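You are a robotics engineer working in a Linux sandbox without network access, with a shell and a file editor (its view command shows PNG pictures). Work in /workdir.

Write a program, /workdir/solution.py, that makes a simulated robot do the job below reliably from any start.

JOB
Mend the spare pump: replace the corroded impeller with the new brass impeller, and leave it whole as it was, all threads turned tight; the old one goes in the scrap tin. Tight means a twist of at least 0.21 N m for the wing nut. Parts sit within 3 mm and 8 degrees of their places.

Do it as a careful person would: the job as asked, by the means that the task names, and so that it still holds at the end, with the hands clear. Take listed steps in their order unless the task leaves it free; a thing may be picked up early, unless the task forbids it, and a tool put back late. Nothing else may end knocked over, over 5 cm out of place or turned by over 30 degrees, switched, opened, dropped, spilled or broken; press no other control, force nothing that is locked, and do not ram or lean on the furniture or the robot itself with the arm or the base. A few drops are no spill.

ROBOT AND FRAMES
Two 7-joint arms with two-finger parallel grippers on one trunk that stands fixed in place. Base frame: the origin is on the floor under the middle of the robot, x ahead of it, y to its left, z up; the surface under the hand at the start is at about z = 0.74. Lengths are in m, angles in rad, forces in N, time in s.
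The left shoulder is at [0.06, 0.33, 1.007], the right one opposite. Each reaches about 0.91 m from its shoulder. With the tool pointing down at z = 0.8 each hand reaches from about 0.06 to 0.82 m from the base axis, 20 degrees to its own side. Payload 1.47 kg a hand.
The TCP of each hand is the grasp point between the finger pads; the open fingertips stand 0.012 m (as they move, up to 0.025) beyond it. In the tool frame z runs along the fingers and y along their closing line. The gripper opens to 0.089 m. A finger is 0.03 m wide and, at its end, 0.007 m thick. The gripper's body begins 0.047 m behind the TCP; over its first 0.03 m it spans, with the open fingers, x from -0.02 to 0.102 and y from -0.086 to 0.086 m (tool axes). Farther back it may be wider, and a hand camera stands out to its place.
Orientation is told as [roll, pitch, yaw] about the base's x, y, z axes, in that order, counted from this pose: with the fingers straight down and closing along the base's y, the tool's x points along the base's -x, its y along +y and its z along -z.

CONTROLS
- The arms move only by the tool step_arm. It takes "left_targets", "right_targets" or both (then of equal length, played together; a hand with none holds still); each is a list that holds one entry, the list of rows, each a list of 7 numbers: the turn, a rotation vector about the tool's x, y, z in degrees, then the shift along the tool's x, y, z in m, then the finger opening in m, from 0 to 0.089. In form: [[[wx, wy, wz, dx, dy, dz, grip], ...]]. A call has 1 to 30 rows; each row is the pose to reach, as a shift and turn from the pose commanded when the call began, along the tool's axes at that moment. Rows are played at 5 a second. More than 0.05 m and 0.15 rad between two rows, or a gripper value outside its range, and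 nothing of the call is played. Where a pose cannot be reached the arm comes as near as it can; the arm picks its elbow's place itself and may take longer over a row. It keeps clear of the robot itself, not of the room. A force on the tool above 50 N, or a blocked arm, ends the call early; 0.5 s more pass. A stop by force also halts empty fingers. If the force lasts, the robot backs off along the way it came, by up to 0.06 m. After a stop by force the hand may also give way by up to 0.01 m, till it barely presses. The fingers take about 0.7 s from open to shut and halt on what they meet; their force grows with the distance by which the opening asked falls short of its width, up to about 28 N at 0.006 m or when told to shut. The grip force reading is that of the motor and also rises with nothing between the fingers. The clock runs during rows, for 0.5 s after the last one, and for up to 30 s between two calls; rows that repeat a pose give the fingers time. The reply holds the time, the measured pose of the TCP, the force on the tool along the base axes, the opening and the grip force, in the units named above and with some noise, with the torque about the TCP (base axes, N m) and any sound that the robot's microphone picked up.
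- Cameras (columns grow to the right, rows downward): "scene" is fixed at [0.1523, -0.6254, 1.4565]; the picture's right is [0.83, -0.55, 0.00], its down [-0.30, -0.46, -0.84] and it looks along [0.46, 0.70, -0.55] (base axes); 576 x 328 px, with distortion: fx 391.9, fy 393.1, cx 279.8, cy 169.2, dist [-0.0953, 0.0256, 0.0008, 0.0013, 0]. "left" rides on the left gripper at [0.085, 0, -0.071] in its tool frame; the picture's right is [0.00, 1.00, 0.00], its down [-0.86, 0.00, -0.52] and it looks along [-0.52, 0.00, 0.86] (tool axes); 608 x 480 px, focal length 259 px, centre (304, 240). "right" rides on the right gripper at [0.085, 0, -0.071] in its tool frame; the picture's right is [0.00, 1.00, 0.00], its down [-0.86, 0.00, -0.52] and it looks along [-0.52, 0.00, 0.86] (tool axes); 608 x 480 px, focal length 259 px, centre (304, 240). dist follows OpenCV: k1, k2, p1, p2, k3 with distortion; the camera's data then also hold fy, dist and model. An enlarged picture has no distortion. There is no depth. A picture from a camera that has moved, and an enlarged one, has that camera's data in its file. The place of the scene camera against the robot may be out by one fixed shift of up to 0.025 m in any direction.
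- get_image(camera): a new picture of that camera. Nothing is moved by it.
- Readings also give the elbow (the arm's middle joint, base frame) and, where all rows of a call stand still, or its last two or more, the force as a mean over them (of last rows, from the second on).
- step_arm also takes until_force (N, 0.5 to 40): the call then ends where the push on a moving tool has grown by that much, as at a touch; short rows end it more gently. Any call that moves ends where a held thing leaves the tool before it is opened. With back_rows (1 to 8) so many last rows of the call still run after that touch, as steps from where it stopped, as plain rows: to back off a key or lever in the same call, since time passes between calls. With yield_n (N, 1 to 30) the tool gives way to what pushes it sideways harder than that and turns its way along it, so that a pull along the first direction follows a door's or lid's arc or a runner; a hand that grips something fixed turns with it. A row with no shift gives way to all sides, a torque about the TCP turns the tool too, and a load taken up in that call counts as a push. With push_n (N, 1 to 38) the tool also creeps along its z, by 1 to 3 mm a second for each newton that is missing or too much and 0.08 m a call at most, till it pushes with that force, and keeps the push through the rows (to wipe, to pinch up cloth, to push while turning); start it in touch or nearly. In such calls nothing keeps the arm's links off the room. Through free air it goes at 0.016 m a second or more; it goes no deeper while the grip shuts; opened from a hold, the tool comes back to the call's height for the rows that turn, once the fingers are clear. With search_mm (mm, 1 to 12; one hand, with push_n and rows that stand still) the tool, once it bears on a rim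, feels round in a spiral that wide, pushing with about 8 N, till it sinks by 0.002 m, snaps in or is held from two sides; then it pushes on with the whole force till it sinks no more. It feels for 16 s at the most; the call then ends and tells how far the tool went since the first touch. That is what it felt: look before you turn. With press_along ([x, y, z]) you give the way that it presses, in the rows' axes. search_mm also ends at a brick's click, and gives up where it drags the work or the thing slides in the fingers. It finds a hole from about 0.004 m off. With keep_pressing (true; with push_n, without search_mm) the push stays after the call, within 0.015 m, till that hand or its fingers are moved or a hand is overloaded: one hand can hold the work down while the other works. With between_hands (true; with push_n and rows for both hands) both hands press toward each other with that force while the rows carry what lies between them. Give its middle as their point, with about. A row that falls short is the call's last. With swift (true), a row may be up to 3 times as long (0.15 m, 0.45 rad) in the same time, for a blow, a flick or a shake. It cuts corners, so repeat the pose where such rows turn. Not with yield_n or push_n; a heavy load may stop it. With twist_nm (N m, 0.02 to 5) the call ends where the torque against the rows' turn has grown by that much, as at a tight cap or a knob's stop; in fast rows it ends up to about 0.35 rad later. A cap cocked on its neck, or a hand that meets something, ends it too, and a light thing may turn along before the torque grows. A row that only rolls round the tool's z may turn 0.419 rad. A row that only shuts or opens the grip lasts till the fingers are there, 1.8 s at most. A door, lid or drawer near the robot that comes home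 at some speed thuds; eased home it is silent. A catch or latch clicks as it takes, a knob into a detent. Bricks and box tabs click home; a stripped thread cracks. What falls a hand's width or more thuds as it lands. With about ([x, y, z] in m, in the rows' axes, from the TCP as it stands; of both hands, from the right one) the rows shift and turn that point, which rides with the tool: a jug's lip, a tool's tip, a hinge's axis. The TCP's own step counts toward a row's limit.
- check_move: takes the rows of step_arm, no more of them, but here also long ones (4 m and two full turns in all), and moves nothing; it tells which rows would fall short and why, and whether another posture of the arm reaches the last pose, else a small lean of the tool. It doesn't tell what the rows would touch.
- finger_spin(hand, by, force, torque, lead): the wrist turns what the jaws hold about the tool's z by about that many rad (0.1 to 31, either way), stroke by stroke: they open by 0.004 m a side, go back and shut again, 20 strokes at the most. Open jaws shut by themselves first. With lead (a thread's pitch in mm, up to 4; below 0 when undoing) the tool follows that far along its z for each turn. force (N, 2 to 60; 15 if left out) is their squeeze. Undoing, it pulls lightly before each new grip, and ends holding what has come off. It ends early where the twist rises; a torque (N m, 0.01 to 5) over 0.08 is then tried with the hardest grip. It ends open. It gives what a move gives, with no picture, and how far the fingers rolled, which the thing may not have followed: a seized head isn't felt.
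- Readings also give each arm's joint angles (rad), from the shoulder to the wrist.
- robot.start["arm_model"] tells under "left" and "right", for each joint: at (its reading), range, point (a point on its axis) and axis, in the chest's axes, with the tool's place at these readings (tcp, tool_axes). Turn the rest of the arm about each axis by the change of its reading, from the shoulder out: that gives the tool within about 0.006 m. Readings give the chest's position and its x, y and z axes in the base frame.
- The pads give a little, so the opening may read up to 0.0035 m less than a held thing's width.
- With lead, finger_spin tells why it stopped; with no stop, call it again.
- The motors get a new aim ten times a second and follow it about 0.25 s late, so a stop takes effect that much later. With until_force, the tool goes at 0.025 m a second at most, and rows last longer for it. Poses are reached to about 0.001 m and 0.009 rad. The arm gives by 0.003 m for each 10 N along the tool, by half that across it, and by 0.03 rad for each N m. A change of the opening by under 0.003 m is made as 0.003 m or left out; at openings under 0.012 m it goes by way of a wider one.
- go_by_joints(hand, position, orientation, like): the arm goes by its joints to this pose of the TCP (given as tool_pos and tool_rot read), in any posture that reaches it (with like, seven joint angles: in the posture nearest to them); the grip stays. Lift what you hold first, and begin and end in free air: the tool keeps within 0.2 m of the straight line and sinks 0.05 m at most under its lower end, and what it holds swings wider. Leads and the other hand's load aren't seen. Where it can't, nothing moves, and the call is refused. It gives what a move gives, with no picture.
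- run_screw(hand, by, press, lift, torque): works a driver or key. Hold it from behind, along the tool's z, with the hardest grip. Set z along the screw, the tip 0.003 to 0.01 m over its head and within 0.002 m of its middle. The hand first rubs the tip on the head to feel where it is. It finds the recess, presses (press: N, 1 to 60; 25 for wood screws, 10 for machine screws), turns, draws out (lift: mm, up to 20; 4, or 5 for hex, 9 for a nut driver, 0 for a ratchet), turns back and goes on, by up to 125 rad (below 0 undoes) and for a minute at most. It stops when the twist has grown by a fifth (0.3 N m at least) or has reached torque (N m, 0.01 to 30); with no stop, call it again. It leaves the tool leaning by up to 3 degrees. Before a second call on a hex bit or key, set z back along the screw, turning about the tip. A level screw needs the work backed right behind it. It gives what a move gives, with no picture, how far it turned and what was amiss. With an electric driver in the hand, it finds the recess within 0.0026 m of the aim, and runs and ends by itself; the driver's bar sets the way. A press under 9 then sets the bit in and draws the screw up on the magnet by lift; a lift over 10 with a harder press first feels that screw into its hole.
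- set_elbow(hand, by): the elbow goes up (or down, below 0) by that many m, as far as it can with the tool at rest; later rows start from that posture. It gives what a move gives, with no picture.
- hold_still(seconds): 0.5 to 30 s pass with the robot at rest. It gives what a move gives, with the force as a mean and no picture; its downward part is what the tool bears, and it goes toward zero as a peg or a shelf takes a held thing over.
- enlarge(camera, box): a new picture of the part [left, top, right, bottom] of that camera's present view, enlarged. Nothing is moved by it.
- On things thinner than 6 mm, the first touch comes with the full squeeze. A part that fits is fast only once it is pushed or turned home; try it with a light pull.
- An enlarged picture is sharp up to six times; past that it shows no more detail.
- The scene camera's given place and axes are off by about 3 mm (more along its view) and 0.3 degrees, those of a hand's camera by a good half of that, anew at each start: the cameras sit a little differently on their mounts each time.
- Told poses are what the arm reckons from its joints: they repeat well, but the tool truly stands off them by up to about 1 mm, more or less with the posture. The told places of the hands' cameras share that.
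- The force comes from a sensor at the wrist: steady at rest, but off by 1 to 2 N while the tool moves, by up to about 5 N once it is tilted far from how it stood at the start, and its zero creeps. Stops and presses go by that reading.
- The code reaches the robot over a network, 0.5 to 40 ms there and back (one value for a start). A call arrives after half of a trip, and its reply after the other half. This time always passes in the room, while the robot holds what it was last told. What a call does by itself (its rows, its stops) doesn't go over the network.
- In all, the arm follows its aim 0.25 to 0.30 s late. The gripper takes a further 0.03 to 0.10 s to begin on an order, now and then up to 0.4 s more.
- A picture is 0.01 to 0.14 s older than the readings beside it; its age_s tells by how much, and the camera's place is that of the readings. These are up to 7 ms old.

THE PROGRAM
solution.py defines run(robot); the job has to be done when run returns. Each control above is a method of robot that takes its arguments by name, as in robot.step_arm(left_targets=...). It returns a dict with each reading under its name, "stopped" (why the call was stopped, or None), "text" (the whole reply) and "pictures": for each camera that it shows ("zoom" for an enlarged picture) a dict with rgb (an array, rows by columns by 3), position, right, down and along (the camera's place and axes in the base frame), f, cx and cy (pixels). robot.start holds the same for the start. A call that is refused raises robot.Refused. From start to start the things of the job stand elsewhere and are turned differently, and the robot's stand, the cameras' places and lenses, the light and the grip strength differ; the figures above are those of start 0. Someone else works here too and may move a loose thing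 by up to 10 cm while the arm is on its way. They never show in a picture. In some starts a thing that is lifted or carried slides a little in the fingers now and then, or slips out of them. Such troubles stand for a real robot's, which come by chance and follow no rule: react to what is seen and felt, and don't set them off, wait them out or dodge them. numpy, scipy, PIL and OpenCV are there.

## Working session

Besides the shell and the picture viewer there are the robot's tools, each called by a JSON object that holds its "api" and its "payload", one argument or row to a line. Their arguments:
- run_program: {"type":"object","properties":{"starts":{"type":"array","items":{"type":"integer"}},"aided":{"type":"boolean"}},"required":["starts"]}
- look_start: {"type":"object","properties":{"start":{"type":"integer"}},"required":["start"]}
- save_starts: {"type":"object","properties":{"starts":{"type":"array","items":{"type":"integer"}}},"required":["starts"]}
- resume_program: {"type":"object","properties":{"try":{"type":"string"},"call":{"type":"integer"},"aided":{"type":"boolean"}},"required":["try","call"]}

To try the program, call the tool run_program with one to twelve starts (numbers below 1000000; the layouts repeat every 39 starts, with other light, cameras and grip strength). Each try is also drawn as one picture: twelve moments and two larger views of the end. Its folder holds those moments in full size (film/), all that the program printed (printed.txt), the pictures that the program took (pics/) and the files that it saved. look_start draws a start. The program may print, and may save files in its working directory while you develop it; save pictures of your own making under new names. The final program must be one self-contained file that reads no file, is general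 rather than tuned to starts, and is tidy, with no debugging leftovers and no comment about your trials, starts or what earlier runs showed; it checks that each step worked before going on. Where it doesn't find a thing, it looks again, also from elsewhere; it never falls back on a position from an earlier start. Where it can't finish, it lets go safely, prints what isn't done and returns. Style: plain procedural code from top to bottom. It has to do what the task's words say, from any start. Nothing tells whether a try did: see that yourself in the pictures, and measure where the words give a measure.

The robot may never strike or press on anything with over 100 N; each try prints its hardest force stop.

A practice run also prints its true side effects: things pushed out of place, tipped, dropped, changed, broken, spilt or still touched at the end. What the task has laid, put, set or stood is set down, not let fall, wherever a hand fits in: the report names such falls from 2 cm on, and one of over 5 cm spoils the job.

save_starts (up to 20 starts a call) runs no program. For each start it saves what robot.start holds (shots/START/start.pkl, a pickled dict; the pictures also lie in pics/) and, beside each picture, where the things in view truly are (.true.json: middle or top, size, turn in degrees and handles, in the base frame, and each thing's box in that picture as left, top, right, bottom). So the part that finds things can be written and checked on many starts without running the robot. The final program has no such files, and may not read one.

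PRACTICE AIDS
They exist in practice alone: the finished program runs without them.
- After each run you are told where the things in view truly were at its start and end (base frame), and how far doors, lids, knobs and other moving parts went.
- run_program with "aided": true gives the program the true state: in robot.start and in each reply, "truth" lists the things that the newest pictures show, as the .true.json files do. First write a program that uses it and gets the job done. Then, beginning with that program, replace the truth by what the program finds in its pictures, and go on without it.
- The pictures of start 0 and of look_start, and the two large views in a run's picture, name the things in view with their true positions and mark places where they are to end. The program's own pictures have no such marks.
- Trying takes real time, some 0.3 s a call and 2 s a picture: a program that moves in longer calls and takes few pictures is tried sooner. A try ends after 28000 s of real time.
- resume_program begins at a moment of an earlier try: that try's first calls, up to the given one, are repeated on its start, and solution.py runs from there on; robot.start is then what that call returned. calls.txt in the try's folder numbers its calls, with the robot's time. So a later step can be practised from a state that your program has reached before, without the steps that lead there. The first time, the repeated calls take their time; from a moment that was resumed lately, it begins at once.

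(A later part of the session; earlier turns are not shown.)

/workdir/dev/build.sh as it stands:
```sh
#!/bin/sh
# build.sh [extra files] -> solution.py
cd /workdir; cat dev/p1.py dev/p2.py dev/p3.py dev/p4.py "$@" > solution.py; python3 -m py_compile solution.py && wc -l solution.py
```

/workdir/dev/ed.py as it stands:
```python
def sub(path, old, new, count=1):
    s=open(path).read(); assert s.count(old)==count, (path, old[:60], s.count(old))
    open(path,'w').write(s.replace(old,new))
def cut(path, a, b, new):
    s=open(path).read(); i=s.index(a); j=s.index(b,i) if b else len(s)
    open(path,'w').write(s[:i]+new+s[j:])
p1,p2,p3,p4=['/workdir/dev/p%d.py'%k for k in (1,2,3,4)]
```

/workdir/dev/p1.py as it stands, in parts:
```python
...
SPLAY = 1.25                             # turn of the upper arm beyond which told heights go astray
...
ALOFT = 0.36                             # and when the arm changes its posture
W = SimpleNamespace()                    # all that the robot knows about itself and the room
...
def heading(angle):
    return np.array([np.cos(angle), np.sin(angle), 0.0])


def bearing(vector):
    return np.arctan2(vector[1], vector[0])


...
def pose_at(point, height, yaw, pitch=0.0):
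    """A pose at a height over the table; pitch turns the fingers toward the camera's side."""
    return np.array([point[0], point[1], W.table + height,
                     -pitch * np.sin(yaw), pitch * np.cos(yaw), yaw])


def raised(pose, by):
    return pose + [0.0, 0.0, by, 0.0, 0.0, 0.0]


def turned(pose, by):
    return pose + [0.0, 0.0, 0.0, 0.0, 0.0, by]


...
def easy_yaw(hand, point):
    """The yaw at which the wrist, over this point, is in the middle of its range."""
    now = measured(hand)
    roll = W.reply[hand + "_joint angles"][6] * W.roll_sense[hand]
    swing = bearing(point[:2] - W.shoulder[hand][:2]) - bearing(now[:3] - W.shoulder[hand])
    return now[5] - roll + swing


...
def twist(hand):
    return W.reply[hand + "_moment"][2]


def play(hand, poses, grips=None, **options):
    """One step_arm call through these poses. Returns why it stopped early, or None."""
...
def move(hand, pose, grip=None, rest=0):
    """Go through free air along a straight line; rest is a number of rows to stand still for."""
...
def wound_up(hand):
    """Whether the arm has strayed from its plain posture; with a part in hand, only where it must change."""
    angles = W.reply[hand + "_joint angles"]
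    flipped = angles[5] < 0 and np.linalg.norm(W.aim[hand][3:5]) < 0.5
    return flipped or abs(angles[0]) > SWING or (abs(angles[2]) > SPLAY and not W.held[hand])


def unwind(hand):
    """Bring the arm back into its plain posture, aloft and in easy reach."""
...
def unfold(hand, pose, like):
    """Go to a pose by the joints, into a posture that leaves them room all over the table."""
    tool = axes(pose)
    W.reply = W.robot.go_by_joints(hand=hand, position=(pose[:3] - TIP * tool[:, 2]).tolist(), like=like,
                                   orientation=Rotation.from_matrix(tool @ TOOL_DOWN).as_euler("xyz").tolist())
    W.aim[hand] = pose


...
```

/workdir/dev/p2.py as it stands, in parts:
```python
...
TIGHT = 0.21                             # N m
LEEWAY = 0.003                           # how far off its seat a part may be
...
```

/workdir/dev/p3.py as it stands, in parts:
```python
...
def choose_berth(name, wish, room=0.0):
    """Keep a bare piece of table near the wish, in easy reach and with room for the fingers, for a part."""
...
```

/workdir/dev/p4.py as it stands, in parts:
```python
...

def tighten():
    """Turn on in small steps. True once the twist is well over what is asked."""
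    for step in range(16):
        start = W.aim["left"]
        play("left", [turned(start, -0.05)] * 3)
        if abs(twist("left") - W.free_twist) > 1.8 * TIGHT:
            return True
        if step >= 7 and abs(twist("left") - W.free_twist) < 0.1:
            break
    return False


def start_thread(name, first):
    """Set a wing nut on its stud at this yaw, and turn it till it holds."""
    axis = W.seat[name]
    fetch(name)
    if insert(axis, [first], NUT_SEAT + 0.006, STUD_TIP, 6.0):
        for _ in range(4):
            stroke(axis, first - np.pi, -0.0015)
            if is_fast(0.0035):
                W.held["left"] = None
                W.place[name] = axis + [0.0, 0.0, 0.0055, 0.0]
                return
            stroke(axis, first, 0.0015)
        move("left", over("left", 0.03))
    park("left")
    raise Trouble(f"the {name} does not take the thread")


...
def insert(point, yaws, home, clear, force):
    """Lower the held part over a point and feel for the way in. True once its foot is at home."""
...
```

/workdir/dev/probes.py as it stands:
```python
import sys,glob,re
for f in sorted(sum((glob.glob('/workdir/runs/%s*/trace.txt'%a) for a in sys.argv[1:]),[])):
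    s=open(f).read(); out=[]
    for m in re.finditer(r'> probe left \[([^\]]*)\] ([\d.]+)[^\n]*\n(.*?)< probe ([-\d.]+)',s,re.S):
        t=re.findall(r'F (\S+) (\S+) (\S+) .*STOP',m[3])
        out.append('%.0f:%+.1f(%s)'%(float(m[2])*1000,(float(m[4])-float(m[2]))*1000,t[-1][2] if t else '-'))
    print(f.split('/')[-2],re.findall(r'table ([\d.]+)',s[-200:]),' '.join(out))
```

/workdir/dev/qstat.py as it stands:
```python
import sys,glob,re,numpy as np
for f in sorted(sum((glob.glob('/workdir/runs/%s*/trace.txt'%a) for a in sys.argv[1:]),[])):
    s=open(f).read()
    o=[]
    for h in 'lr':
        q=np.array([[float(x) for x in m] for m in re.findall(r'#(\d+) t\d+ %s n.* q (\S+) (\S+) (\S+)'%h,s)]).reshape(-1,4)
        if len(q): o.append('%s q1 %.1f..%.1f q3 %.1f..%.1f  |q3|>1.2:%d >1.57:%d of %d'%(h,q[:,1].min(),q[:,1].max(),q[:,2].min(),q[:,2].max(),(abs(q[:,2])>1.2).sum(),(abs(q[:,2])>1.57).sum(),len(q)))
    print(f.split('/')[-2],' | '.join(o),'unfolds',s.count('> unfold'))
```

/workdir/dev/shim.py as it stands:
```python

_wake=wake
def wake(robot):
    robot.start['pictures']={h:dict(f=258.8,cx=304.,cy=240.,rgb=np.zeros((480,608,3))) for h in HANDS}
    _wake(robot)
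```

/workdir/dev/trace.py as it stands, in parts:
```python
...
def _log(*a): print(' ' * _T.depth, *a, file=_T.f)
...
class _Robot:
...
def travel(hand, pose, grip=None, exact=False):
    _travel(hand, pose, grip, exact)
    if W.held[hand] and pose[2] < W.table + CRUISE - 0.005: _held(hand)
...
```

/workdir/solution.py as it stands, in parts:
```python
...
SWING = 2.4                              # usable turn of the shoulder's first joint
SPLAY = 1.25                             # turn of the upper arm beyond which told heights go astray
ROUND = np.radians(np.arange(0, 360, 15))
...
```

```bash
cd /workdir && python3 - <<'EOF'
import sys; sys.path.insert(0,'dev')
from ed import *
cut(p4,'def tighten():','def start_thread(','''def tighten():
    """Turn on in small steps. True once the twist, taken over the last few, is well over what is asked."""
    twists = []
    while len(twists) < 24:
        play("left", [turned(W.aim["left"], -0.05)] * 3)
        twists.append(abs(twist("left") - W.free_twist))
        if len(twists) >= 3 and np.mean(twists[-3:]) > 1.75 * TIGHT:
            return True
        if len(twists) >= 8 and np.mean(twists[-3:]) < 0.1:
            break
    return False


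''')
EOF
cat > dev/x8.py <<'EOF'


def _q(): return np.array(W.reply['left_joint angles'])
def _s(): return ' '.join('%.1f' % v for v in _q())
def _try(pose, like):
    t = W.reply['time']
    try: unfold('left', pose, [float(v) for v in like]); return 'ok%.0fs' % (W.reply['time'] - t)
    except W.robot.Refused: return 'X'
def _wind(pose, to):
    for k in range(8):
        q = _q()
        if abs(q[2] - to) < 0.2: break
        d = np.clip(to - q[2], -0.6, 0.6)
        _try(pose, q + [-d, 0, d, 0, 0, 0, 0])
def _exp(robot):
    wake(robot); W.table = 0.7382; W.grip['left'] = 0.0
    move('left', raised(W.aim['left'], 0.06))
    first = True
    for b, to in ((-0.25, 0), (-0.25, -2.0), (0.3, -2.2), (-0.7, -1.8), (-0.4, 2.2), (0.0, -2.7), (0.2, 2.0)):
        for span in (0.5, 0.42):
            pose = pose_at(W.shoulder['left'] + span * heading(b), ALOFT, W.aim['left'][5])
            if not first: pose[5] = easy_yaw('left', pose)
            move('left', pose)
            if not first: _wind(pose, to or 2.2)
            first = False
            q = _q(); s0 = _s()
            plain = np.r_[b, 0.3, 0, 1.4, 0, 1.7, q[6]]
            out = []
            for share in (1 / 3, 2 / 3, 1):
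                out.append(_try(pose, q + share * (plain - q)) + '(%.1f %.1f %.1f)' % tuple(_q()[:3]))
            print('b', b, 'span', span, s0, '->', *out)
def run(robot):
    _exp(_Robot(robot))
EOF
sed -i 's/^LIMIT = .*/LIMIT = 2200/' dev/trace.py; sh dev/build.sh dev/trace.py dev/x8.py dev/shim.py
```

```text
1366 solution.py
```

{"api": "resume_program", "payload": {
  "try": "032_start69",
  "call": 408,
  "aided": true
}}

```text
start 69: the program ran to its end; ended at 991 s after 156 calls; force stops 0; side effects: none; picture: runs/035_start69/film.png
truly, at the start (base frame, m): brass impeller middle [0.442, 0.051, 0.754], turned 109.0 degrees; pump cover middle [0.618, 0.2, 0.886], turned -90.0 degrees; shaft cap middle [0.63, 0.2, 0.888], turned -90.0 degrees; wing nut middle [0.568, 0.2, 0.884], turned -90.0 degrees; wing nut middle [0.661, 0.146, 0.884], turned -90.0 degrees; wing nut middle [0.661, 0.254, 0.884], turned -90.0 degrees; scrap tin top [0.595, -0.076, 0.744], turned 175.0 degrees; scrap tin middle [0.595, -0.076, 0.757], turned 175.0 degrees
truly, at the end (base frame, m): pump cover middle [0.617, 0.201, 0.886], turned -90.0 degrees; shaft cap middle [0.63, 0.2, 0.888], turned -105.0 degrees; wing nut middle [0.568, 0.2, 0.884], turned -156.0 degrees; wing nut middle [0.432, -0.162, 0.75], turned -62.0 degrees; wing nut middle [0.337, 0.325, 0.75], turned 90.0 degrees; corroded impeller middle [0.594, -0.075, 0.758], turned -90.0 degrees; scrap tin top [0.595, -0.076, 0.744], turned 175.0 degrees
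b -0.25 span 0.5 -2.0 -0.2 2.2 1.5 0.1 1.6 -2.6 -> ok1s(-2.0 -0.2 2.1) ok2s(-0.6 0.2 0.9) ok2s(0.0 0.1 0.2)
b -0.25 span 0.42 -1.1 -0.5 1.0 1.8 0.4 1.6 -0.4 -> ok1s(-0.7 -0.3 0.8) ok1s(-0.4 -0.2 0.5) ok1s(0.2 -0.2 0.1)
b -0.25 span 0.5 1.3 0.3 -1.3 1.5 0.3 1.6 -0.2 -> ok1s(0.9 0.1 -0.8) ok1s(0.5 0.1 -0.3) ok1s(0.1 0.1 0.2)
b -0.25 span 0.42 1.3 -0.3 -0.8 1.8 -0.2 1.6 0.2 -> ok1s(0.8 -0.2 -0.5) ok1s(0.3 -0.2 -0.1) ok1s(0.2 -0.2 0.0)
b 0.3 span 0.5 0.8 0.3 -1.3 1.5 0.3 1.6 -0.2 -> ok1s(0.5 0.2 -0.9) ok1s(0.3 0.1 -0.7) ok1s(0.0 0.1 -0.3)
b 0.3 span 0.42 1.0 -0.4 -1.0 1.8 -0.4 1.6 0.4 -> ok1s(0.6 -0.3 -0.8) ok1s(0.3 -0.2 -0.5) ok1s(-0.1 -0.2 -0.2)
b -0.7 span 0.5 1.8 0.3 -1.4 1.5 0.3 1.6 -0.3 -> ok2s(1.4 0.1 -0.7) ok2s(0.6 0.1 0.1) ok2s(-0.0 0.1 0.8)
b -0.7 span 0.42 2.4 -0.8 -1.0 1.7 -0.7 1.8 0.6 -> ok2s(1.6 -0.3 -0.8) ok2s(0.8 -0.2 -0.1) ok2s(0.1 -0.2 0.6)
b -0.4 span 0.5 -1.8 -0.2 2.0 1.5 0.2 1.6 -0.0 -> ok2s(-0.7 0.3 1.3) ok1s(-0.5 0.2 1.0) ok2s(0.0 0.1 0.4)
b -0.4 span 0.42 -1.0 -0.5 1.0 1.8 0.4 1.6 -0.4 -> ok1s(-0.7 -0.3 0.9) ok1s(-0.3 -0.2 0.6) ok1s(0.0 -0.2 0.3)
b 0.0 span 0.5 1.1 0.3 -1.3 1.5 0.2 1.6 -0.1 -> ok1s(0.7 0.1 -0.8) ok1s(0.6 0.1 -0.7) ok2s(-0.2 0.1 0.2)
b 0.0 span 0.42 1.7 -0.8 -1.1 1.7 -0.7 1.8 0.6 -> ok1s(1.2 -0.3 -0.9) ok1s(0.6 -0.2 -0.5) ok1s(0.5 -0.2 -0.4)
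b 0.2 span 0.5 -1.3 0.3 1.3 1.5 -0.3 1.6 0.1 -> ok1s(-1.0 0.1 0.8) ok1s(-0.5 0.1 0.4) ok1s(-0.1 0.1 -0.1)
b 0.2 span 0.42 -1.7 -0.6 1.1 1.8 0.5 1.7 -0.4 -> ok1s(-1.1 -0.3 0.8) ok1s(-0.7 -0.2 0.5) ok1s(-0.3 -0.2 0.1)
```

```bash
cd /workdir && grep -n "def wound_up" -A22 dev/p1.py && grep -n "def tighten" -A12 dev/p4.py && grep -n "def park" -A11 dev/p3.py && ls runs | tail -3
```

```text
203:def wound_up(hand):
204-    """Whether the arm has strayed from its plain posture; with a part in hand, only where it must change."""
205-    angles = W.reply[hand + "_joint angles"]
206-    flipped = angles[5] < 0 and np.linalg.norm(W.aim[hand][3:5]) < 0.5
207-    return flipped or abs(angles[0]) > SWING or (abs(angles[2]) > SPLAY and not W.held[hand])
208-
209-
210-def unwind(hand):
211-    """Bring the arm back into its plain posture, aloft and in easy reach."""
212-    outward = bearing(W.aim[hand][:3] - W.shoulder[hand])
213-    for span in (0.5, 0.45, 0.4):
214-        pose = pose_at(W.shoulder[hand] + span * heading(outward), ALOFT, W.aim[hand][5])
215-        move(hand, pose)
216-        try:
217-            return unfold(hand, pose, [0.0, 0.3, 0.0, 1.4, 0.0, 1.7, float(W.reply[hand + "_joint angles"][6])])
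218-        except W.robot.Refused:
219-            continue
220-
221-
222-def travel(hand, pose, grip=None, exact=False):
223-    """Up to the cruising height, across, and down to the pose."""
224-    start = W.aim[hand]
225-    if apart(start, pose) > 0.015 or np.linalg.norm(pose[3:] - start[3:]) > 0.1:
68:def tighten():
69-    """Turn on in small steps. True once the twist, taken over the last few, is well over what is asked."""
70-    twists = []
71-    while len(twists) < 24:
72-        play("left", [turned(W.aim["left"], -0.05)] * 3)
73-        twists.append(abs(twist("left") - W.free_twist))
74-        if len(twists) >= 3 and np.mean(twists[-3:]) > 1.75 * TIGHT:
75-            return True
76-        if len(twists) >= 8 and np.mean(twists[-3:]) < 0.1:
77-            break
78-    return False
79-
80-
255:def park(hand):
256-    """Stand the held part on its berth, or on a new one if that no longer serves."""
257-    name = W.held[hand].name
258-    try:
259-        set_down(hand, W.berth[name])
260-    except Trouble:
261-        if not W.held[hand]:
262-            raise
263-        choose_berth(name, MIDDLE)
264-        set_down(hand, W.berth[name])
265-
266-
033_start69
034_start69
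035_start69
```

```bash
cd /workdir && python3 - <<'EOF'
import sys; sys.path.insert(0,'dev')
from ed import *
cut(p1,'def unwind(hand):','def travel(','''def unwind(hand):
    """Bring the arm back into its plain posture by stages, aloft and in easy reach."""
    outward = bearing(W.aim[hand][:3] - W.shoulder[hand])
    for span in (0.5, 0.45, 0.4):
        pose = pose_at(W.shoulder[hand] + span * heading(outward), ALOFT, W.aim[hand][5])
        move(hand, pose)
        angles = np.array(W.reply[hand + "_joint angles"])
        plain = np.array([angles[0] + angles[2], 0.3, 0.0, 1.4, 0.0, 1.7, angles[6]])
        try:
            for like in np.linspace(angles, plain, 4)[1:]:
                unfold(hand, pose, like.tolist())
            return
        except W.robot.Refused:
            continue


''')
EOF
cat > dev/x9.py <<'EOF'


# dev: spoil some berths while the part is held, to exercise park()'s second choice
_park, _spoilt = park, set()
def park(hand):
    name = W.held[hand].name
    if name not in _spoilt and name in _SPOIL:
        _spoilt.add(name); W.berth[name] = np.array([0.9, -0.45, W.table]); _log('SPOILT', name)
    _park(hand)
_SPOIL = ('cover', 'second wing nut', 'corroded impeller', 'brass impeller')
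EOF
sed -i 's/^LIMIT = .*/LIMIT = 1600/' dev/trace.py; sh dev/build.sh dev/trace.py dev/x9.py
```

```text
1342 solution.py
```

{"api": "run_program", "payload": {
  "starts": [66,69,59,62,68,43],
  "aided": true
}}

```text
start 66: the program ran to its end; ended at 940 s after 493 calls; force stops 0; side effects: none; picture: runs/036_start66/film.png
truly, at the start (base frame, m): brass impeller middle [0.463, 0.058, 0.754], turned 123.0 degrees; pump cover middle [0.618, 0.25, 0.886], turned -90.0 degrees; shaft cap middle [0.63, 0.25, 0.888], turned -90.0 degrees; wing nut middle [0.568, 0.25, 0.884], turned -90.0 degrees; wing nut middle [0.661, 0.196, 0.884], turned -90.0 degrees; wing nut middle [0.661, 0.304, 0.884], turned -90.0 degrees; scrap tin top [0.665, 0.011, 0.744], turned -65.0 degrees
truly, at the end (base frame, m): brass impeller middle [0.631, 0.25, 0.866], turned 150.0 degrees; pump cover middle [0.618, 0.25, 0.886], turned -89.0 degrees; shaft cap middle [0.63, 0.25, 0.888], turned -89.0 degrees; wing nut middle [0.568, 0.25, 0.884], turned 44.0 degrees; wing nut middle [0.661, 0.196, 0.884], turned 39.0 degrees; wing nut middle [0.661, 0.304, 0.884], turned 38.0 degrees; corroded impeller middle [0.668, 0.007, 0.758], turned -105.0 degrees; scrap tin top [0.665, 0.011, 0.744], turned -65.0 degrees
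the brass impeller is no longer where it was seen; trying again
the brass impeller has slid in the fingers; trying again
The pump is mended.

start 69: the program ran to its end; ended at 930 s after 471 calls; force stops 0; side effects: none; picture: runs/036_start69/film.png
truly, at the start (base frame, m): brass impeller middle [0.442, 0.051, 0.754], turned 109.0 degrees; pump cover middle [0.618, 0.2, 0.886], turned -90.0 degrees; shaft cap middle [0.63, 0.2, 0.888], turned -90.0 degrees; wing nut middle [0.568, 0.2, 0.884], turned -90.0 degrees; wing nut middle [0.661, 0.146, 0.884], turned -90.0 degrees; wing nut middle [0.661, 0.254, 0.884], turned -90.0 degrees; scrap tin top [0.595, -0.076, 0.744], turned 175.0 degrees; scrap tin middle [0.595, -0.076, 0.757], turned 175.0 degrees
truly, at the end (base frame, m): brass impeller middle [0.63, 0.2, 0.866], turned 89.0 degrees; pump cover middle [0.619, 0.2, 0.886], turned -90.0 degrees; wing nut middle [0.568, 0.2, 0.884], turned 34.0 degrees; wing nut middle [0.661, 0.146, 0.884], turned 31.0 degrees; wing nut middle [0.661, 0.254, 0.884], turned 39.0 degrees; corroded impeller middle [0.594, -0.075, 0.758], turned -90.0 degrees; scrap tin top [0.595, -0.076, 0.744], turned 175.0 degrees
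The pump is mended.

start 59: the program ran to its end; ended at 1009 s after 535 calls; force stops 0; side effects: none; picture: runs/036_start59/film.png
truly, at the start (base frame, m): brass impeller middle [0.485, -0.121, 0.754], turned 133.0 degrees; pump cover middle [0.618, 0.05, 0.886], turned -90.0 degrees; shaft cap middle [0.63, 0.05, 0.888], turned -90.0 degrees; wing nut middle [0.568, 0.05, 0.884], turned -90.0 degrees; wing nut middle [0.661, -0.004, 0.884], turned -90.0 degrees; wing nut middle [0.661, 0.104, 0.884], turned -90.0 degrees; scrap tin top [0.803, -0.005, 0.744], turned 100.0 degrees
truly, at the end (base frame, m): pump cover middle [0.618, 0.05, 0.886], turned -90.0 degrees; shaft cap middle [0.63, 0.05, 0.888], turned -90.0 degrees; wing nut middle [0.568, 0.05, 0.884], turned 22.0 degrees; wing nut middle [0.661, -0.004, 0.884], turned 21.0 degrees; wing nut middle [0.661, 0.104, 0.884], turned 28.0 degrees; corroded impeller middle [0.8, -0.012, 0.758], turned -15.0 degrees; scrap tin top [0.803, -0.005, 0.744], turned 100.0 degrees
the right hand can't get the corroded impeller to its place; trying again
the first wing nut is no longer where it was seen; trying again
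The pump is mended.

start 62: the program ran to its end; ended at 944 s after 488 calls; force stops 0; side effects: none; picture: runs/036_start62/film.png
truly, at the start (base frame, m): brass impeller middle [0.752, 0.165, 0.754], turned -130.0 degrees; pump cover middle [0.618, 0.15, 0.886], turned -90.0 degrees; wing nut middle [0.568, 0.15, 0.884], turned -90.0 degrees; wing nut middle [0.661, 0.096, 0.884], turned -90.0 degrees; wing nut middle [0.661, 0.204, 0.884], turned -90.0 degrees; scrap tin top [0.588, -0.063, 0.744], turned 128.0 degrees; scrap tin middle [0.588, -0.063, 0.757], turned 128.0 degrees
truly, at the end (base frame, m): brass impeller middle [0.63, 0.149, 0.866], turned -30.0 degrees; pump cover middle [0.618, 0.15, 0.886], turned -90.0 degrees; wing nut middle [0.568, 0.15, 0.884], turned 31.0 degrees; wing nut middle [0.661, 0.096, 0.884], turned 18.0 degrees; wing nut middle [0.661, 0.204, 0.884], turned 26.0 degrees; corroded impeller middle [0.592, -0.065, 0.758], turned -91.0 degrees; scrap tin top [0.588, -0.063, 0.744], turned 128.0 degrees
The pump is mended.

start 68: the program ran to its end; ended at 939 s after 485 calls; force stops 0; side effects: none; picture: runs/036_start68/film.png
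truly, at the start (base frame, m): brass impeller middle [0.641, -0.085, 0.754], turned 76.0 degrees; pump cover middle [0.618, 0.1, 0.886], turned -90.0 degrees; shaft cap middle [0.63, 0.1, 0.888], turned -90.0 degrees; wing nut middle [0.568, 0.1, 0.884], turned -90.0 degrees; wing nut middle [0.661, 0.046, 0.884], turned -90.0 degrees; wing nut middle [0.661, 0.154, 0.884], turned -90.0 degrees; scrap tin top [0.424, 0.063, 0.744], turned -132.0 degrees; scrap tin middle [0.424, 0.063, 0.757], turned -132.0 degrees
truly, at the end (base frame, m): brass impeller middle [0.631, 0.1, 0.866], turned 90.0 degrees; pump cover middle [0.619, 0.099, 0.886], turned -90.0 degrees; shaft cap middle [0.63, 0.1, 0.888], turned -92.0 degrees; wing nut middle [0.568, 0.1, 0.884], turned 21.0 degrees; wing nut middle [0.661, 0.046, 0.884], turned 21.0 degrees; wing nut middle [0.661, 0.154, 0.884], turned 25.0 degrees; corroded impeller middle [0.426, 0.062, 0.758], turned -90.0 degrees; scrap tin top [0.424, 0.063, 0.744], turned -132.0 degrees
the brass impeller slipped out of the fingers; trying again
The pump is mended.

start 43: the program ran to its end; ended at 919 s after 474 calls; force stops 0; side effects: none; picture: runs/036_start43/film.png
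truly, at the start (base frame, m): brass impeller middle [0.638, -0.045, 0.754], turned 29.0 degrees; pump cover middle [0.668, 0.15, 0.886], turned -90.0 degrees; wing nut middle [0.618, 0.15, 0.884], turned -90.0 degrees; wing nut middle [0.711, 0.096, 0.884], turned -90.0 degrees; wing nut middle [0.711, 0.204, 0.884], turned -90.0 degrees; scrap tin top [0.606, -0.191, 0.744], turned -107.0 degrees
truly, at the end (base frame, m): brass impeller middle [0.68, 0.15, 0.866], turned 29.0 degrees; pump cover middle [0.669, 0.15, 0.886], turned -90.0 degrees; shaft cap middle [0.68, 0.15, 0.888], turned -88.0 degrees; wing nut middle [0.618, 0.15, 0.884], turned 30.0 degrees; wing nut middle [0.711, 0.096, 0.884], turned 29.0 degrees; wing nut middle [0.711, 0.204, 0.884], turned 38.0 degrees; corroded impeller middle [0.608, -0.189, 0.758], turned -90.0 degrees; scrap tin top [0.606, -0.191, 0.744], turned -107.0 degrees
The pump is mended.
```

```bash
cd /workdir; python3 dev/probes.py 036; python3 dev/qstat.py 036; grep -c REFUSED runs/036*/trace.txt; grep -h "heard" runs/036*/trace.txt | grep -o "heard.*" | cut -c1-50 | sort | uniq -c
python3 - <<'EOF'
import re,glob
for f in sorted(glob.glob('/workdir/runs/036*/trace.txt')):
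    s=open(f).read()
    for m in re.finditer(r'> tighten\n(.*?)< tighten (\w+)',s,re.S):
        print(f.split('/')[-2][-7:],m[2][0],' '.join(re.findall(r'Mz (\S+)',m[1])),'w',re.findall(r' w (\S+)',m[1])[-1])
for f in sorted(glob.glob('/workdir/runs/036*/trace.txt')):
    s=open(f).read()
    print(f.split('/')[-2],[(m[1],m[2][:13]) for m in re.finditer(r'SPOILT ([^\n]*)\n.*?> choose_berth.*?> set_down \w+ \[([^\]]*)',s,re.S)])
EOF
```

```text
036_start43 ['0.7397'] 166:-0.3(0.7) 140:-0.4(0.7) 156:+0.1(0.4) 166:-0.3(0.4) 153:+0.0(0.3) 153:+0.1(-0.1) 153:+0.0(0.1)
036_start59 ['0.7393'] 166:-0.7(0.3) 140:+0.1(0.0) 156:+0.6(-0.3) 166:+0.0(-0.3) 153:+0.3(-0.4) 153:+0.5(0.2) 153:+0.4(-0.1)
036_start62 ['0.7389'] 166:-1.1(0.5) 140:-0.2(0.3) 156:+0.5(0.4) 166:+0.0(0.1) 153:+0.4(-0.1) 153:+0.4(0.3) 153:+0.5(0.3)
036_start66 ['0.7391'] 166:-0.9(0.4) 140:+0.0(1.1) 156:+0.7(1.1) 166:-0.2(0.7) 153:+0.3(0.9) 153:+0.6(0.9) 153:+0.3(0.7)
036_start68 ['0.7402'] 166:+0.2(0.3) 140:-0.7(0.6) 156:-0.3(0.5) 166:-0.8(0.2) 153:-0.6(-0.1) 153:-0.2(0.3) 153:-0.6(0.6)
036_start69 ['0.7384'] 166:-1.6(0.5) 140:-0.4(0.2) 156:+0.2(0.4) 166:-0.3(0.3) 153:+0.1(0.6) 153:-0.2(0.2) 153:-0.1(0.3)
036_start43 l q1 -0.3..2.6 q3 -2.0..0.8  |q3|>1.2:6 >1.57:4 of 387 | r q1 -0.2..0.2 q3 0.1..0.5  |q3|>1.2:0 >1.57:0 of 18 unfolds 5
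036_start59 l q1 -0.1..3.1 q3 -1.9..0.7  |q3|>1.2:8 >1.57:5 of 401 | r q1 -2.5..0.2 q3 -0.1..2.5  |q3|>1.2:19 >1.57:19 of 39 unfolds 12
036_start62 l q1 -2.5..0.6 q3 -0.2..2.5  |q3|>1.2:60 >1.57:44 of 407 | r q1 -0.3..0.2 q3 0.1..0.5  |q3|>1.2:0 >1.57:0 of 6 unfolds 2
036_start66 l q1 -0.7..2.5 q3 -1.7..1.1  |q3|>1.2:8 >1.57:5 of 413 unfolds 5
036_start68 l q1 -0.9..3.0 q3 -2.0..1.3  |q3|>1.2:9 >1.57:6 of 409 | r q1 -0.1..0.3 q3 -0.0..0.3  |q3|>1.2:0 >1.57:0 of 3 unfolds 5
036_start69 l q1 -0.6..2.7 q3 -1.9..0.9  |q3|>1.2:8 >1.57:7 of 403 unfolds 5
runs/036_start43/trace.txt:0
runs/036_start59/trace.txt:3
runs/036_start62/trace.txt:0
runs/036_start66/trace.txt:0
runs/036_start68/trace.txt:0
runs/036_start69/trace.txt:0
      6 heard: pop
      6 heard: snap
start43 T 0.28 0.31 0.37 0.44 w 0.0046
start43 T 0.12 0.12 0.14 0.19 0.18 0.30 0.27 0.34 0.37 0.35 w 0.0046
start43 T 0.09 0.13 0.16 0.17 0.17 0.30 0.28 0.36 0.38 0.39 w 0.0046
start59 T 0.37 0.47 0.46 w 0.0043
start59 T 0.10 0.12 0.12 0.16 0.19 0.20 0.29 0.28 0.33 0.30 0.44 0.43 w 0.0043
start59 T 0.14 0.17 0.25 0.18 0.32 0.25 0.30 0.40 0.38 0.43 w 0.0043
start62 T 0.19 0.20 0.26 0.32 0.42 0.29 0.46 w 0.0043
start62 T 0.18 0.19 0.24 0.24 0.26 0.34 0.37 0.51 w 0.0043
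start62 T 0.22 0.24 0.26 0.27 0.32 0.34 0.42 0.42 w 0.0043
start66 T 0.34 0.45 0.44 w 0.0043
start66 T 0.06 0.17 0.18 0.22 0.17 0.29 0.27 0.38 0.34 0.41 w 0.0043
start66 T 0.16 0.20 0.22 0.20 0.30 0.35 0.29 0.37 0.40 0.46 w 0.0043
start68 T 0.15 0.12 0.18 0.17 0.19 0.30 0.27 0.42 0.47 w 0.0044
start68 T 0.14 0.18 0.21 0.31 0.33 0.39 0.38 0.37 w 0.0044
start68 T 0.11 0.15 0.16 0.22 0.23 0.18 0.21 0.33 0.31 0.40 0.37 0.39 w 0.0044
start69 T 0.11 0.13 0.19 0.22 0.17 0.24 0.25 0.31 0.27 0.43 0.43 w 0.0044
start69 T 0.13 0.09 0.16 0.13 0.21 0.24 0.34 0.34 0.31 0.37 0.49 w 0.0044
start69 T 0.14 0.11 0.26 0.18 0.20 0.19 0.27 0.30 0.46 0.44 w 0.0044
036_start43 [('second wing nut', '0.4500 0.0000'), ('cover', '0.3600 0.0880'), ('corroded impeller', '0.5060 -0.064')]
036_start59 [('second wing nut', '0.4360 -0.002'), ('cover', '0.5340 0.2360'), ('corroded impeller', '0.3540 0.0220')]
036_start62 [('second wing nut', '0.4500 0.0000'), ('cover', '0.3520 0.0780'), ('brass impeller', '0.3940 -0.064')]
036_start66 [('second wing nut', '0.4440 -0.028'), ('cover', '0.5780 0.4500'), ('brass impeller', '0.4580 0.0560')]
036_start68 [('second wing nut', '0.4700 -0.064'), ('cover', '0.5400 0.2800')]
036_start69 [('second wing nut', '0.4580 -0.032'), ('cover', '0.5620 0.3900')]
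```

```bash
cd /workdir && grep -n "> scrap" -A130 runs/036_start59/trace.txt | grep -v "enlarge\|get_image\|fit IMP" | sed 's/^\([0-9]*\)- */\1 /' | grep -v "^[0-9]* #" | cut -c1-185 | head -90
```

```text
312: > scrap corroded impeller
313 > choose_berth corroded impeller [0.4500 0.0000]
317 > fetch corroded impeller
318 > find left corroded impeller
321 fit CORRODED [0.6295 0.0499 0.8513 3.1423] score 0.51 TRUE [0.63, 0.05, 0.866] foot 0.852 yaw -90 tilt 0
322 < find [0.6295 0.0499 0.8513 3.1423]
323 > carrier corroded impeller [0.6295 0.0499 0.8513 3.1423]
324 < carrier (left,(0.0000,0.0000))
325 > take left corroded impeller (0.0000,0.0000)
326 > grasp left corroded impeller [0.6295 0.0499 0.8633 0.0000 -0.0000 4.1895]
330 fit CORRODED [0.6295 0.0499 0.8513 3.1197] score 0.28 TRUE [0.63, 0.05, 0.866] foot 0.852 yaw -90 tilt 0
333 > lift left corroded impeller (0.0000,0.0000) 25.0000
335 < lift True
336 > fetch corroded impeller
337 SPOILT corroded impeller
338 > park left
339 > set_down left [0.9000 -0.4500 0.7393]
340 ! set_down Trouble the left hand can't get the corroded impeller to its place
341 > choose_berth corroded impeller [0.4500 0.0000]
345 > set_down left [0.3540 0.0220 0.7393]
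349 HELD corroded impeller [0.3536 0.0226 0.7807 0.0027 0.0007 4.1892] turn -1.047 TRUE [0.354, 0.022, 0.783] foot 0.769 yaw -90 tilt 0
353 > find left corroded impeller
357 fit CORRODED [0.3540 0.0229 0.7393 3.1368] score 0.51 TRUE [0.355, 0.022, 0.754] foot 0.740 yaw -90 tilt 0
361 < find [0.3540 0.0229 0.7393 3.1368]
362 > carrier corroded impeller [0.3540 0.0229 0.7393 3.1368] [0.7990 -0.0050 0.7433 0.1500]
363 < carrier (right,(0.3600,0.0000))
364 > find right corroded impeller
368 fit CORRODED [0.3538 0.0224 0.7393 3.1534] score 0.51 TRUE [0.355, 0.022, 0.754] foot 0.740 yaw -90 tilt 0
372 < find [0.3538 0.0224 0.7393 3.1534]
373 > take right corroded impeller (0.3600,0.0000)
374 > grasp right corroded impeller [0.3538 0.0224 0.7566 -0.0000 -0.3600 3.1416]
379 fit CORRODED [0.3542 0.0218 0.7393 3.1865] score 0.38 TRUE [0.355, 0.022, 0.754] foot 0.740 yaw -90 tilt 0
382 > lift right corroded impeller (0.3600,0.0000) 25.0000
384 < lift True
385 > find right scrap tin
389 fit TIN [0.8063 -0.0056 0.7393 0.1721] score 0.31 TRUE [0.803, -0.005, 0.757] foot 0.740 yaw 100 tilt 0
390 < find [0.8063 -0.0056 0.7393 0.1721]
391 > set_down right [0.8063 -0.0056 0.7433 0.1721]
392 ! set_down Trouble the right hand can't get the corroded impeller to its place
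393 ! scrap Trouble the right hand can't get the corroded impeller to its place
394: > scrap corroded impeller
395 > park right
396 > set_down right [0.3540 0.0220 0.7393]
400 HELD corroded impeller [0.3537 0.0219 0.7866 0.1813 -0.3099 3.6655] turn 0.012 TRUE [0.354, 0.023, 0.784] foot 0.769 yaw -60 tilt 0
404 > find left corroded impeller
409 fit CORRODED [0.3544 0.0233 0.7393 3.6659] score 0.52 TRUE [0.355, 0.023, 0.754] foot 0.740 yaw -60 tilt 0
413 < find [0.3544 0.0233 0.7393 3.6659]
414 > carrier corroded impeller [0.3544 0.0233 0.7393 3.6659] [0.8063 -0.0056 0.7433 0.1721]
415 < carrier (right,(0.3600,0.0080))
416 > find right corroded impeller
420 fit CORRODED [0.3542 0.0229 0.7393 3.6549] score 0.52 TRUE [0.355, 0.023, 0.754] foot 0.740 yaw -60 tilt 0
424 < find [0.3542 0.0229 0.7393 3.6549]
425 > take right corroded impeller (0.3600,0.0080)
426 > grasp right corroded impeller [0.3462 0.0229 0.7566 -0.0000 -0.3600 3.1416]
430 fit CORRODED [0.3544 0.0226 0.7393 3.6659] score 0.44 TRUE [0.355, 0.023, 0.754] foot 0.740 yaw -60 tilt 0
433 > lift right corroded impeller (0.3600,0.0080) 25.0000
435 < lift True
436 > find right scrap tin
440 > unfold right [0.5191 -0.1319 1.0993 0.0000 -0.0000 3.6652] (-1.1497,-0.0127,1.4487,1.4453,0.0920,1.6200)
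442 ! unfold Refused it found no way there; nothing moved
444 > unfold right [0.4732 -0.1517 1.0993 0.0000 -0.0000 3.6652] (-0.9843,0.1873,1.4733,1.5813,-0.0707,1.6000)
446 > unfold right [0.4732 -0.1517 1.0993 0.0000 -0.0000 3.6652] (-0.2477,0.2437,0.7367,1.4907,-0.0353,1.6500)
448 ! unfold Refused it found no way there; nothing moved
450 > unfold right [0.4273 -0.1715 1.0993 0.0000 -0.0000 3.6652] (-0.6190,0.5013,1.4500,1.6780,-0.3260,1.6880)
452 ! unfold Refused it found no way there; nothing moved
455 fit TIN [0.7977 -0.0129 0.7393 0.1765] score 0.27 TRUE [0.803, -0.005, 0.757] foot 0.740 yaw 100 tilt 0
456 < find [0.7977 -0.0129 0.7393 0.1765]
457 > set_down right [0.7977 -0.0129 0.7433 0.1765]
461 HELD corroded impeller [0.7921 -0.0187 0.7912 0.2519 -0.2558 3.9248] turn 0.513 TRUE [0.798, -0.012, 0.79] foot 0.776 yaw -15 tilt 0
465 > find right corroded impeller
469 fit CORRODED [0.7990 -0.0118 0.7433 4.4403] score 0.53 TRUE [0.8, -0.012, 0.758] foot 0.744 yaw -15 tilt 0
473 < find [0.7990 -0.0118 0.7433 4.4403]
474 > find right scrap tin
477 fit TIN [0.8063 -0.0056 0.7393 0.1699] score 0.41 TRUE [0.803, -0.005, 0.757] foot 0.740 yaw 100 tilt 0
478 < find [0.8063 -0.0056 0.7393 0.1699]
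479 > fit_impeller brass impeller
480 > choose_berth brass impeller [0.4500 0.0000]
483 > unfold right [0.5532 -0.4121 1.0993 -0.0000 -0.0000 3.1416] (-0.8037,0.4340,1.0567,1.4333,-0.3360,1.6873)
485 > unfold right [0.5532 -0.4121 1.0993 -0.0000 -0.0000 3.1416] (-0.2753,0.3670,0.5283,1.4167,-0.1680,1.6937)
487 > unfold right [0.5532 -0.4121 1.0993 -0.0000 -0.0000 3.1416] (0.2530,0.3000,0.0000,1.4000,0.0000,1.7000)
492 > fetch brass impeller
493 > find left brass impeller
496 fit BRASS [0.4845 -0.1201 0.7393 -0.3143] score 0.40 TRUE [0.485, -0.121, 0.754] foot 0.740 yaw 133 tilt 0
500 < find [0.4845 -0.1201 0.7393 -0.3143]
501 > carrier brass impeller [0.4845 -0.1201 0.7393 -0.3143]
502 < carrier (left,(0.0000,0.0000))
503 > take left brass impeller (0.0000,0.0000)
504 > grasp left brass impeller [0.4845 -0.1201 0.7513 -0.0000 -0.0000 2.8273]
509 fit BRASS [0.4847 -0.1208 0.7393 -0.3143] score 0.38 TRUE [0.485, -0.121, 0.754] foot 0.740 yaw 133 tilt 0
512 > lift left brass impeller (0.0000,0.0000) 25.0000
```

```bash
cd /workdir && grep -E "#[0-9]+ t[0-9]+ l n|^ ?> |> find|> set_down|> insert|> check" runs/036_start62/trace.txt | sed 's/{[^}]*}//' | awk '/>/{sub(/^ */,""); printf "\n%s: ",substr($0,1,40); next}{for(i=1;i<=NF;i++){if($i=="p"){x=$(i+1);y=$(i+2);z=$(i+3)} if($i=="q"){a=$(i+1);b=$(i+2)}} printf "(%.2f,%.2f,%.2f|%s,%s) ",x,y,z,a,b}' | awk '/,(1\.[2-9]|2\.[0-9])\)/' | cut -c1-330
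```

```text
> insert [0.5671 0.1497 0.8729 3.1423] (: (0.33,0.31,0.95|-0.5,0.5) (0.57,0.15,0.95|-0.4,0.9) (0.57,0.15,0.91|-0.4,0.9) (0.57,0.15,0.89|-0.4,0.9) (0.57,0.15,0.89|-0.7,1.4) (0.57,0.15,0.89|-0.7,1.4) (0.57,0.15,0.89|-0.7,1.4) (0.57,0.15,0.89|-0.4,0.9) (0.57,0.15,0.89|-0.7,1.4) (0.57,0.15,0.89|-0.4,0.9) (0.57,0.15,0.89|-0.7,1.4) (0
> find left second wing nut: (0.57,0.15,0.95|-0.5,1.0) (0.38,-0.04,0.95|-0.3,1.2) (0.45,-0.00,0.95|-0.2,1.0) (0.45,-0.00,0.77|-0.0,0.8) (0.45,-0.00,0.75|-0.0,0.7) (0.45,-0.00,0.75|-0.0,0.7) (0.45,-0.00,0.77|-0.0,0.8) 
> insert [0.6602 0.0959 0.8729 3.1423] (: (0.45,-0.00,0.95|-0.2,1.0) (0.66,0.10,0.95|-0.1,0.8) (0.66,0.10,0.91|-0.1,0.8) (0.66,0.10,0.90|-0.1,0.8) (0.66,0.10,0.89|-0.1,0.8) (0.66,0.10,0.89|-0.3,1.2) (0.66,0.10,0.89|-0.3,1.2) (0.66,0.10,0.89|-0.3,1.2) (0.66,0.10,0.89|-0.1,0.8) (0.66,0.10,0.89|-0.3,1.2) (0.66,0.10,0.89|-0.1,0.8) (
> find left third wing nut: (0.66,0.10,0.95|-0.1,0.9) (0.29,0.34,0.95|-0.6,0.4) (0.36,0.37,0.95|-1.0,0.7) (0.36,0.37,0.77|-1.2,1.2) (0.36,0.37,0.77|-1.2,1.2) (0.36,0.37,0.75|-1.3,1.3) (0.36,0.37,0.75|-1.3,1.3) (0.36,0.37,0.77|-1.2,1.2) 
> insert [0.6601 0.2032 0.8729 3.1423] (: (0.36,0.37,0.95|-1.0,0.7) (0.66,0.20,0.95|-2.3,2.1) (0.66,0.20,0.91|-2.3,2.1) (0.66,0.20,0.89|-2.2,2.1) (0.66,0.20,0.89|-2.5,2.5) (0.66,0.20,0.89|-2.5,2.5) (0.66,0.20,0.89|-2.5,2.5) (0.66,0.20,0.89|-2.2,2.0) (0.66,0.20,0.89|-2.5,2.5) (0.66,0.20,0.89|-2.2,2.0) (0.66,0.20,0.89|-2.5,2.5) (0
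```

```bash
cd /workdir && python3 - <<'EOF'
import sys; sys.path.insert(0,'dev')
from ed import *
cut(p1,'def wound_up(hand):','def unwind(','''def wound_up(hand):
    """Whether the arm has strayed from its plain posture by more than the tool's lean calls for."""
    angles = W.reply[hand + "_joint angles"]
    upright = np.linalg.norm(W.aim[hand][3:5]) < 0.5
    return abs(angles[0]) > SWING or (upright and (angles[5] < 0 or abs(angles[2]) > SPLAY))


''')
sub(p1,"# turn of the upper arm beyond which told heights go astray","# roll of the upper arm up to which told heights stay true")
EOF
sh dev/build.sh; cp solution.py dev/final_c.py; awk 'length>120' solution.py
```

```text
1259 solution.py
```

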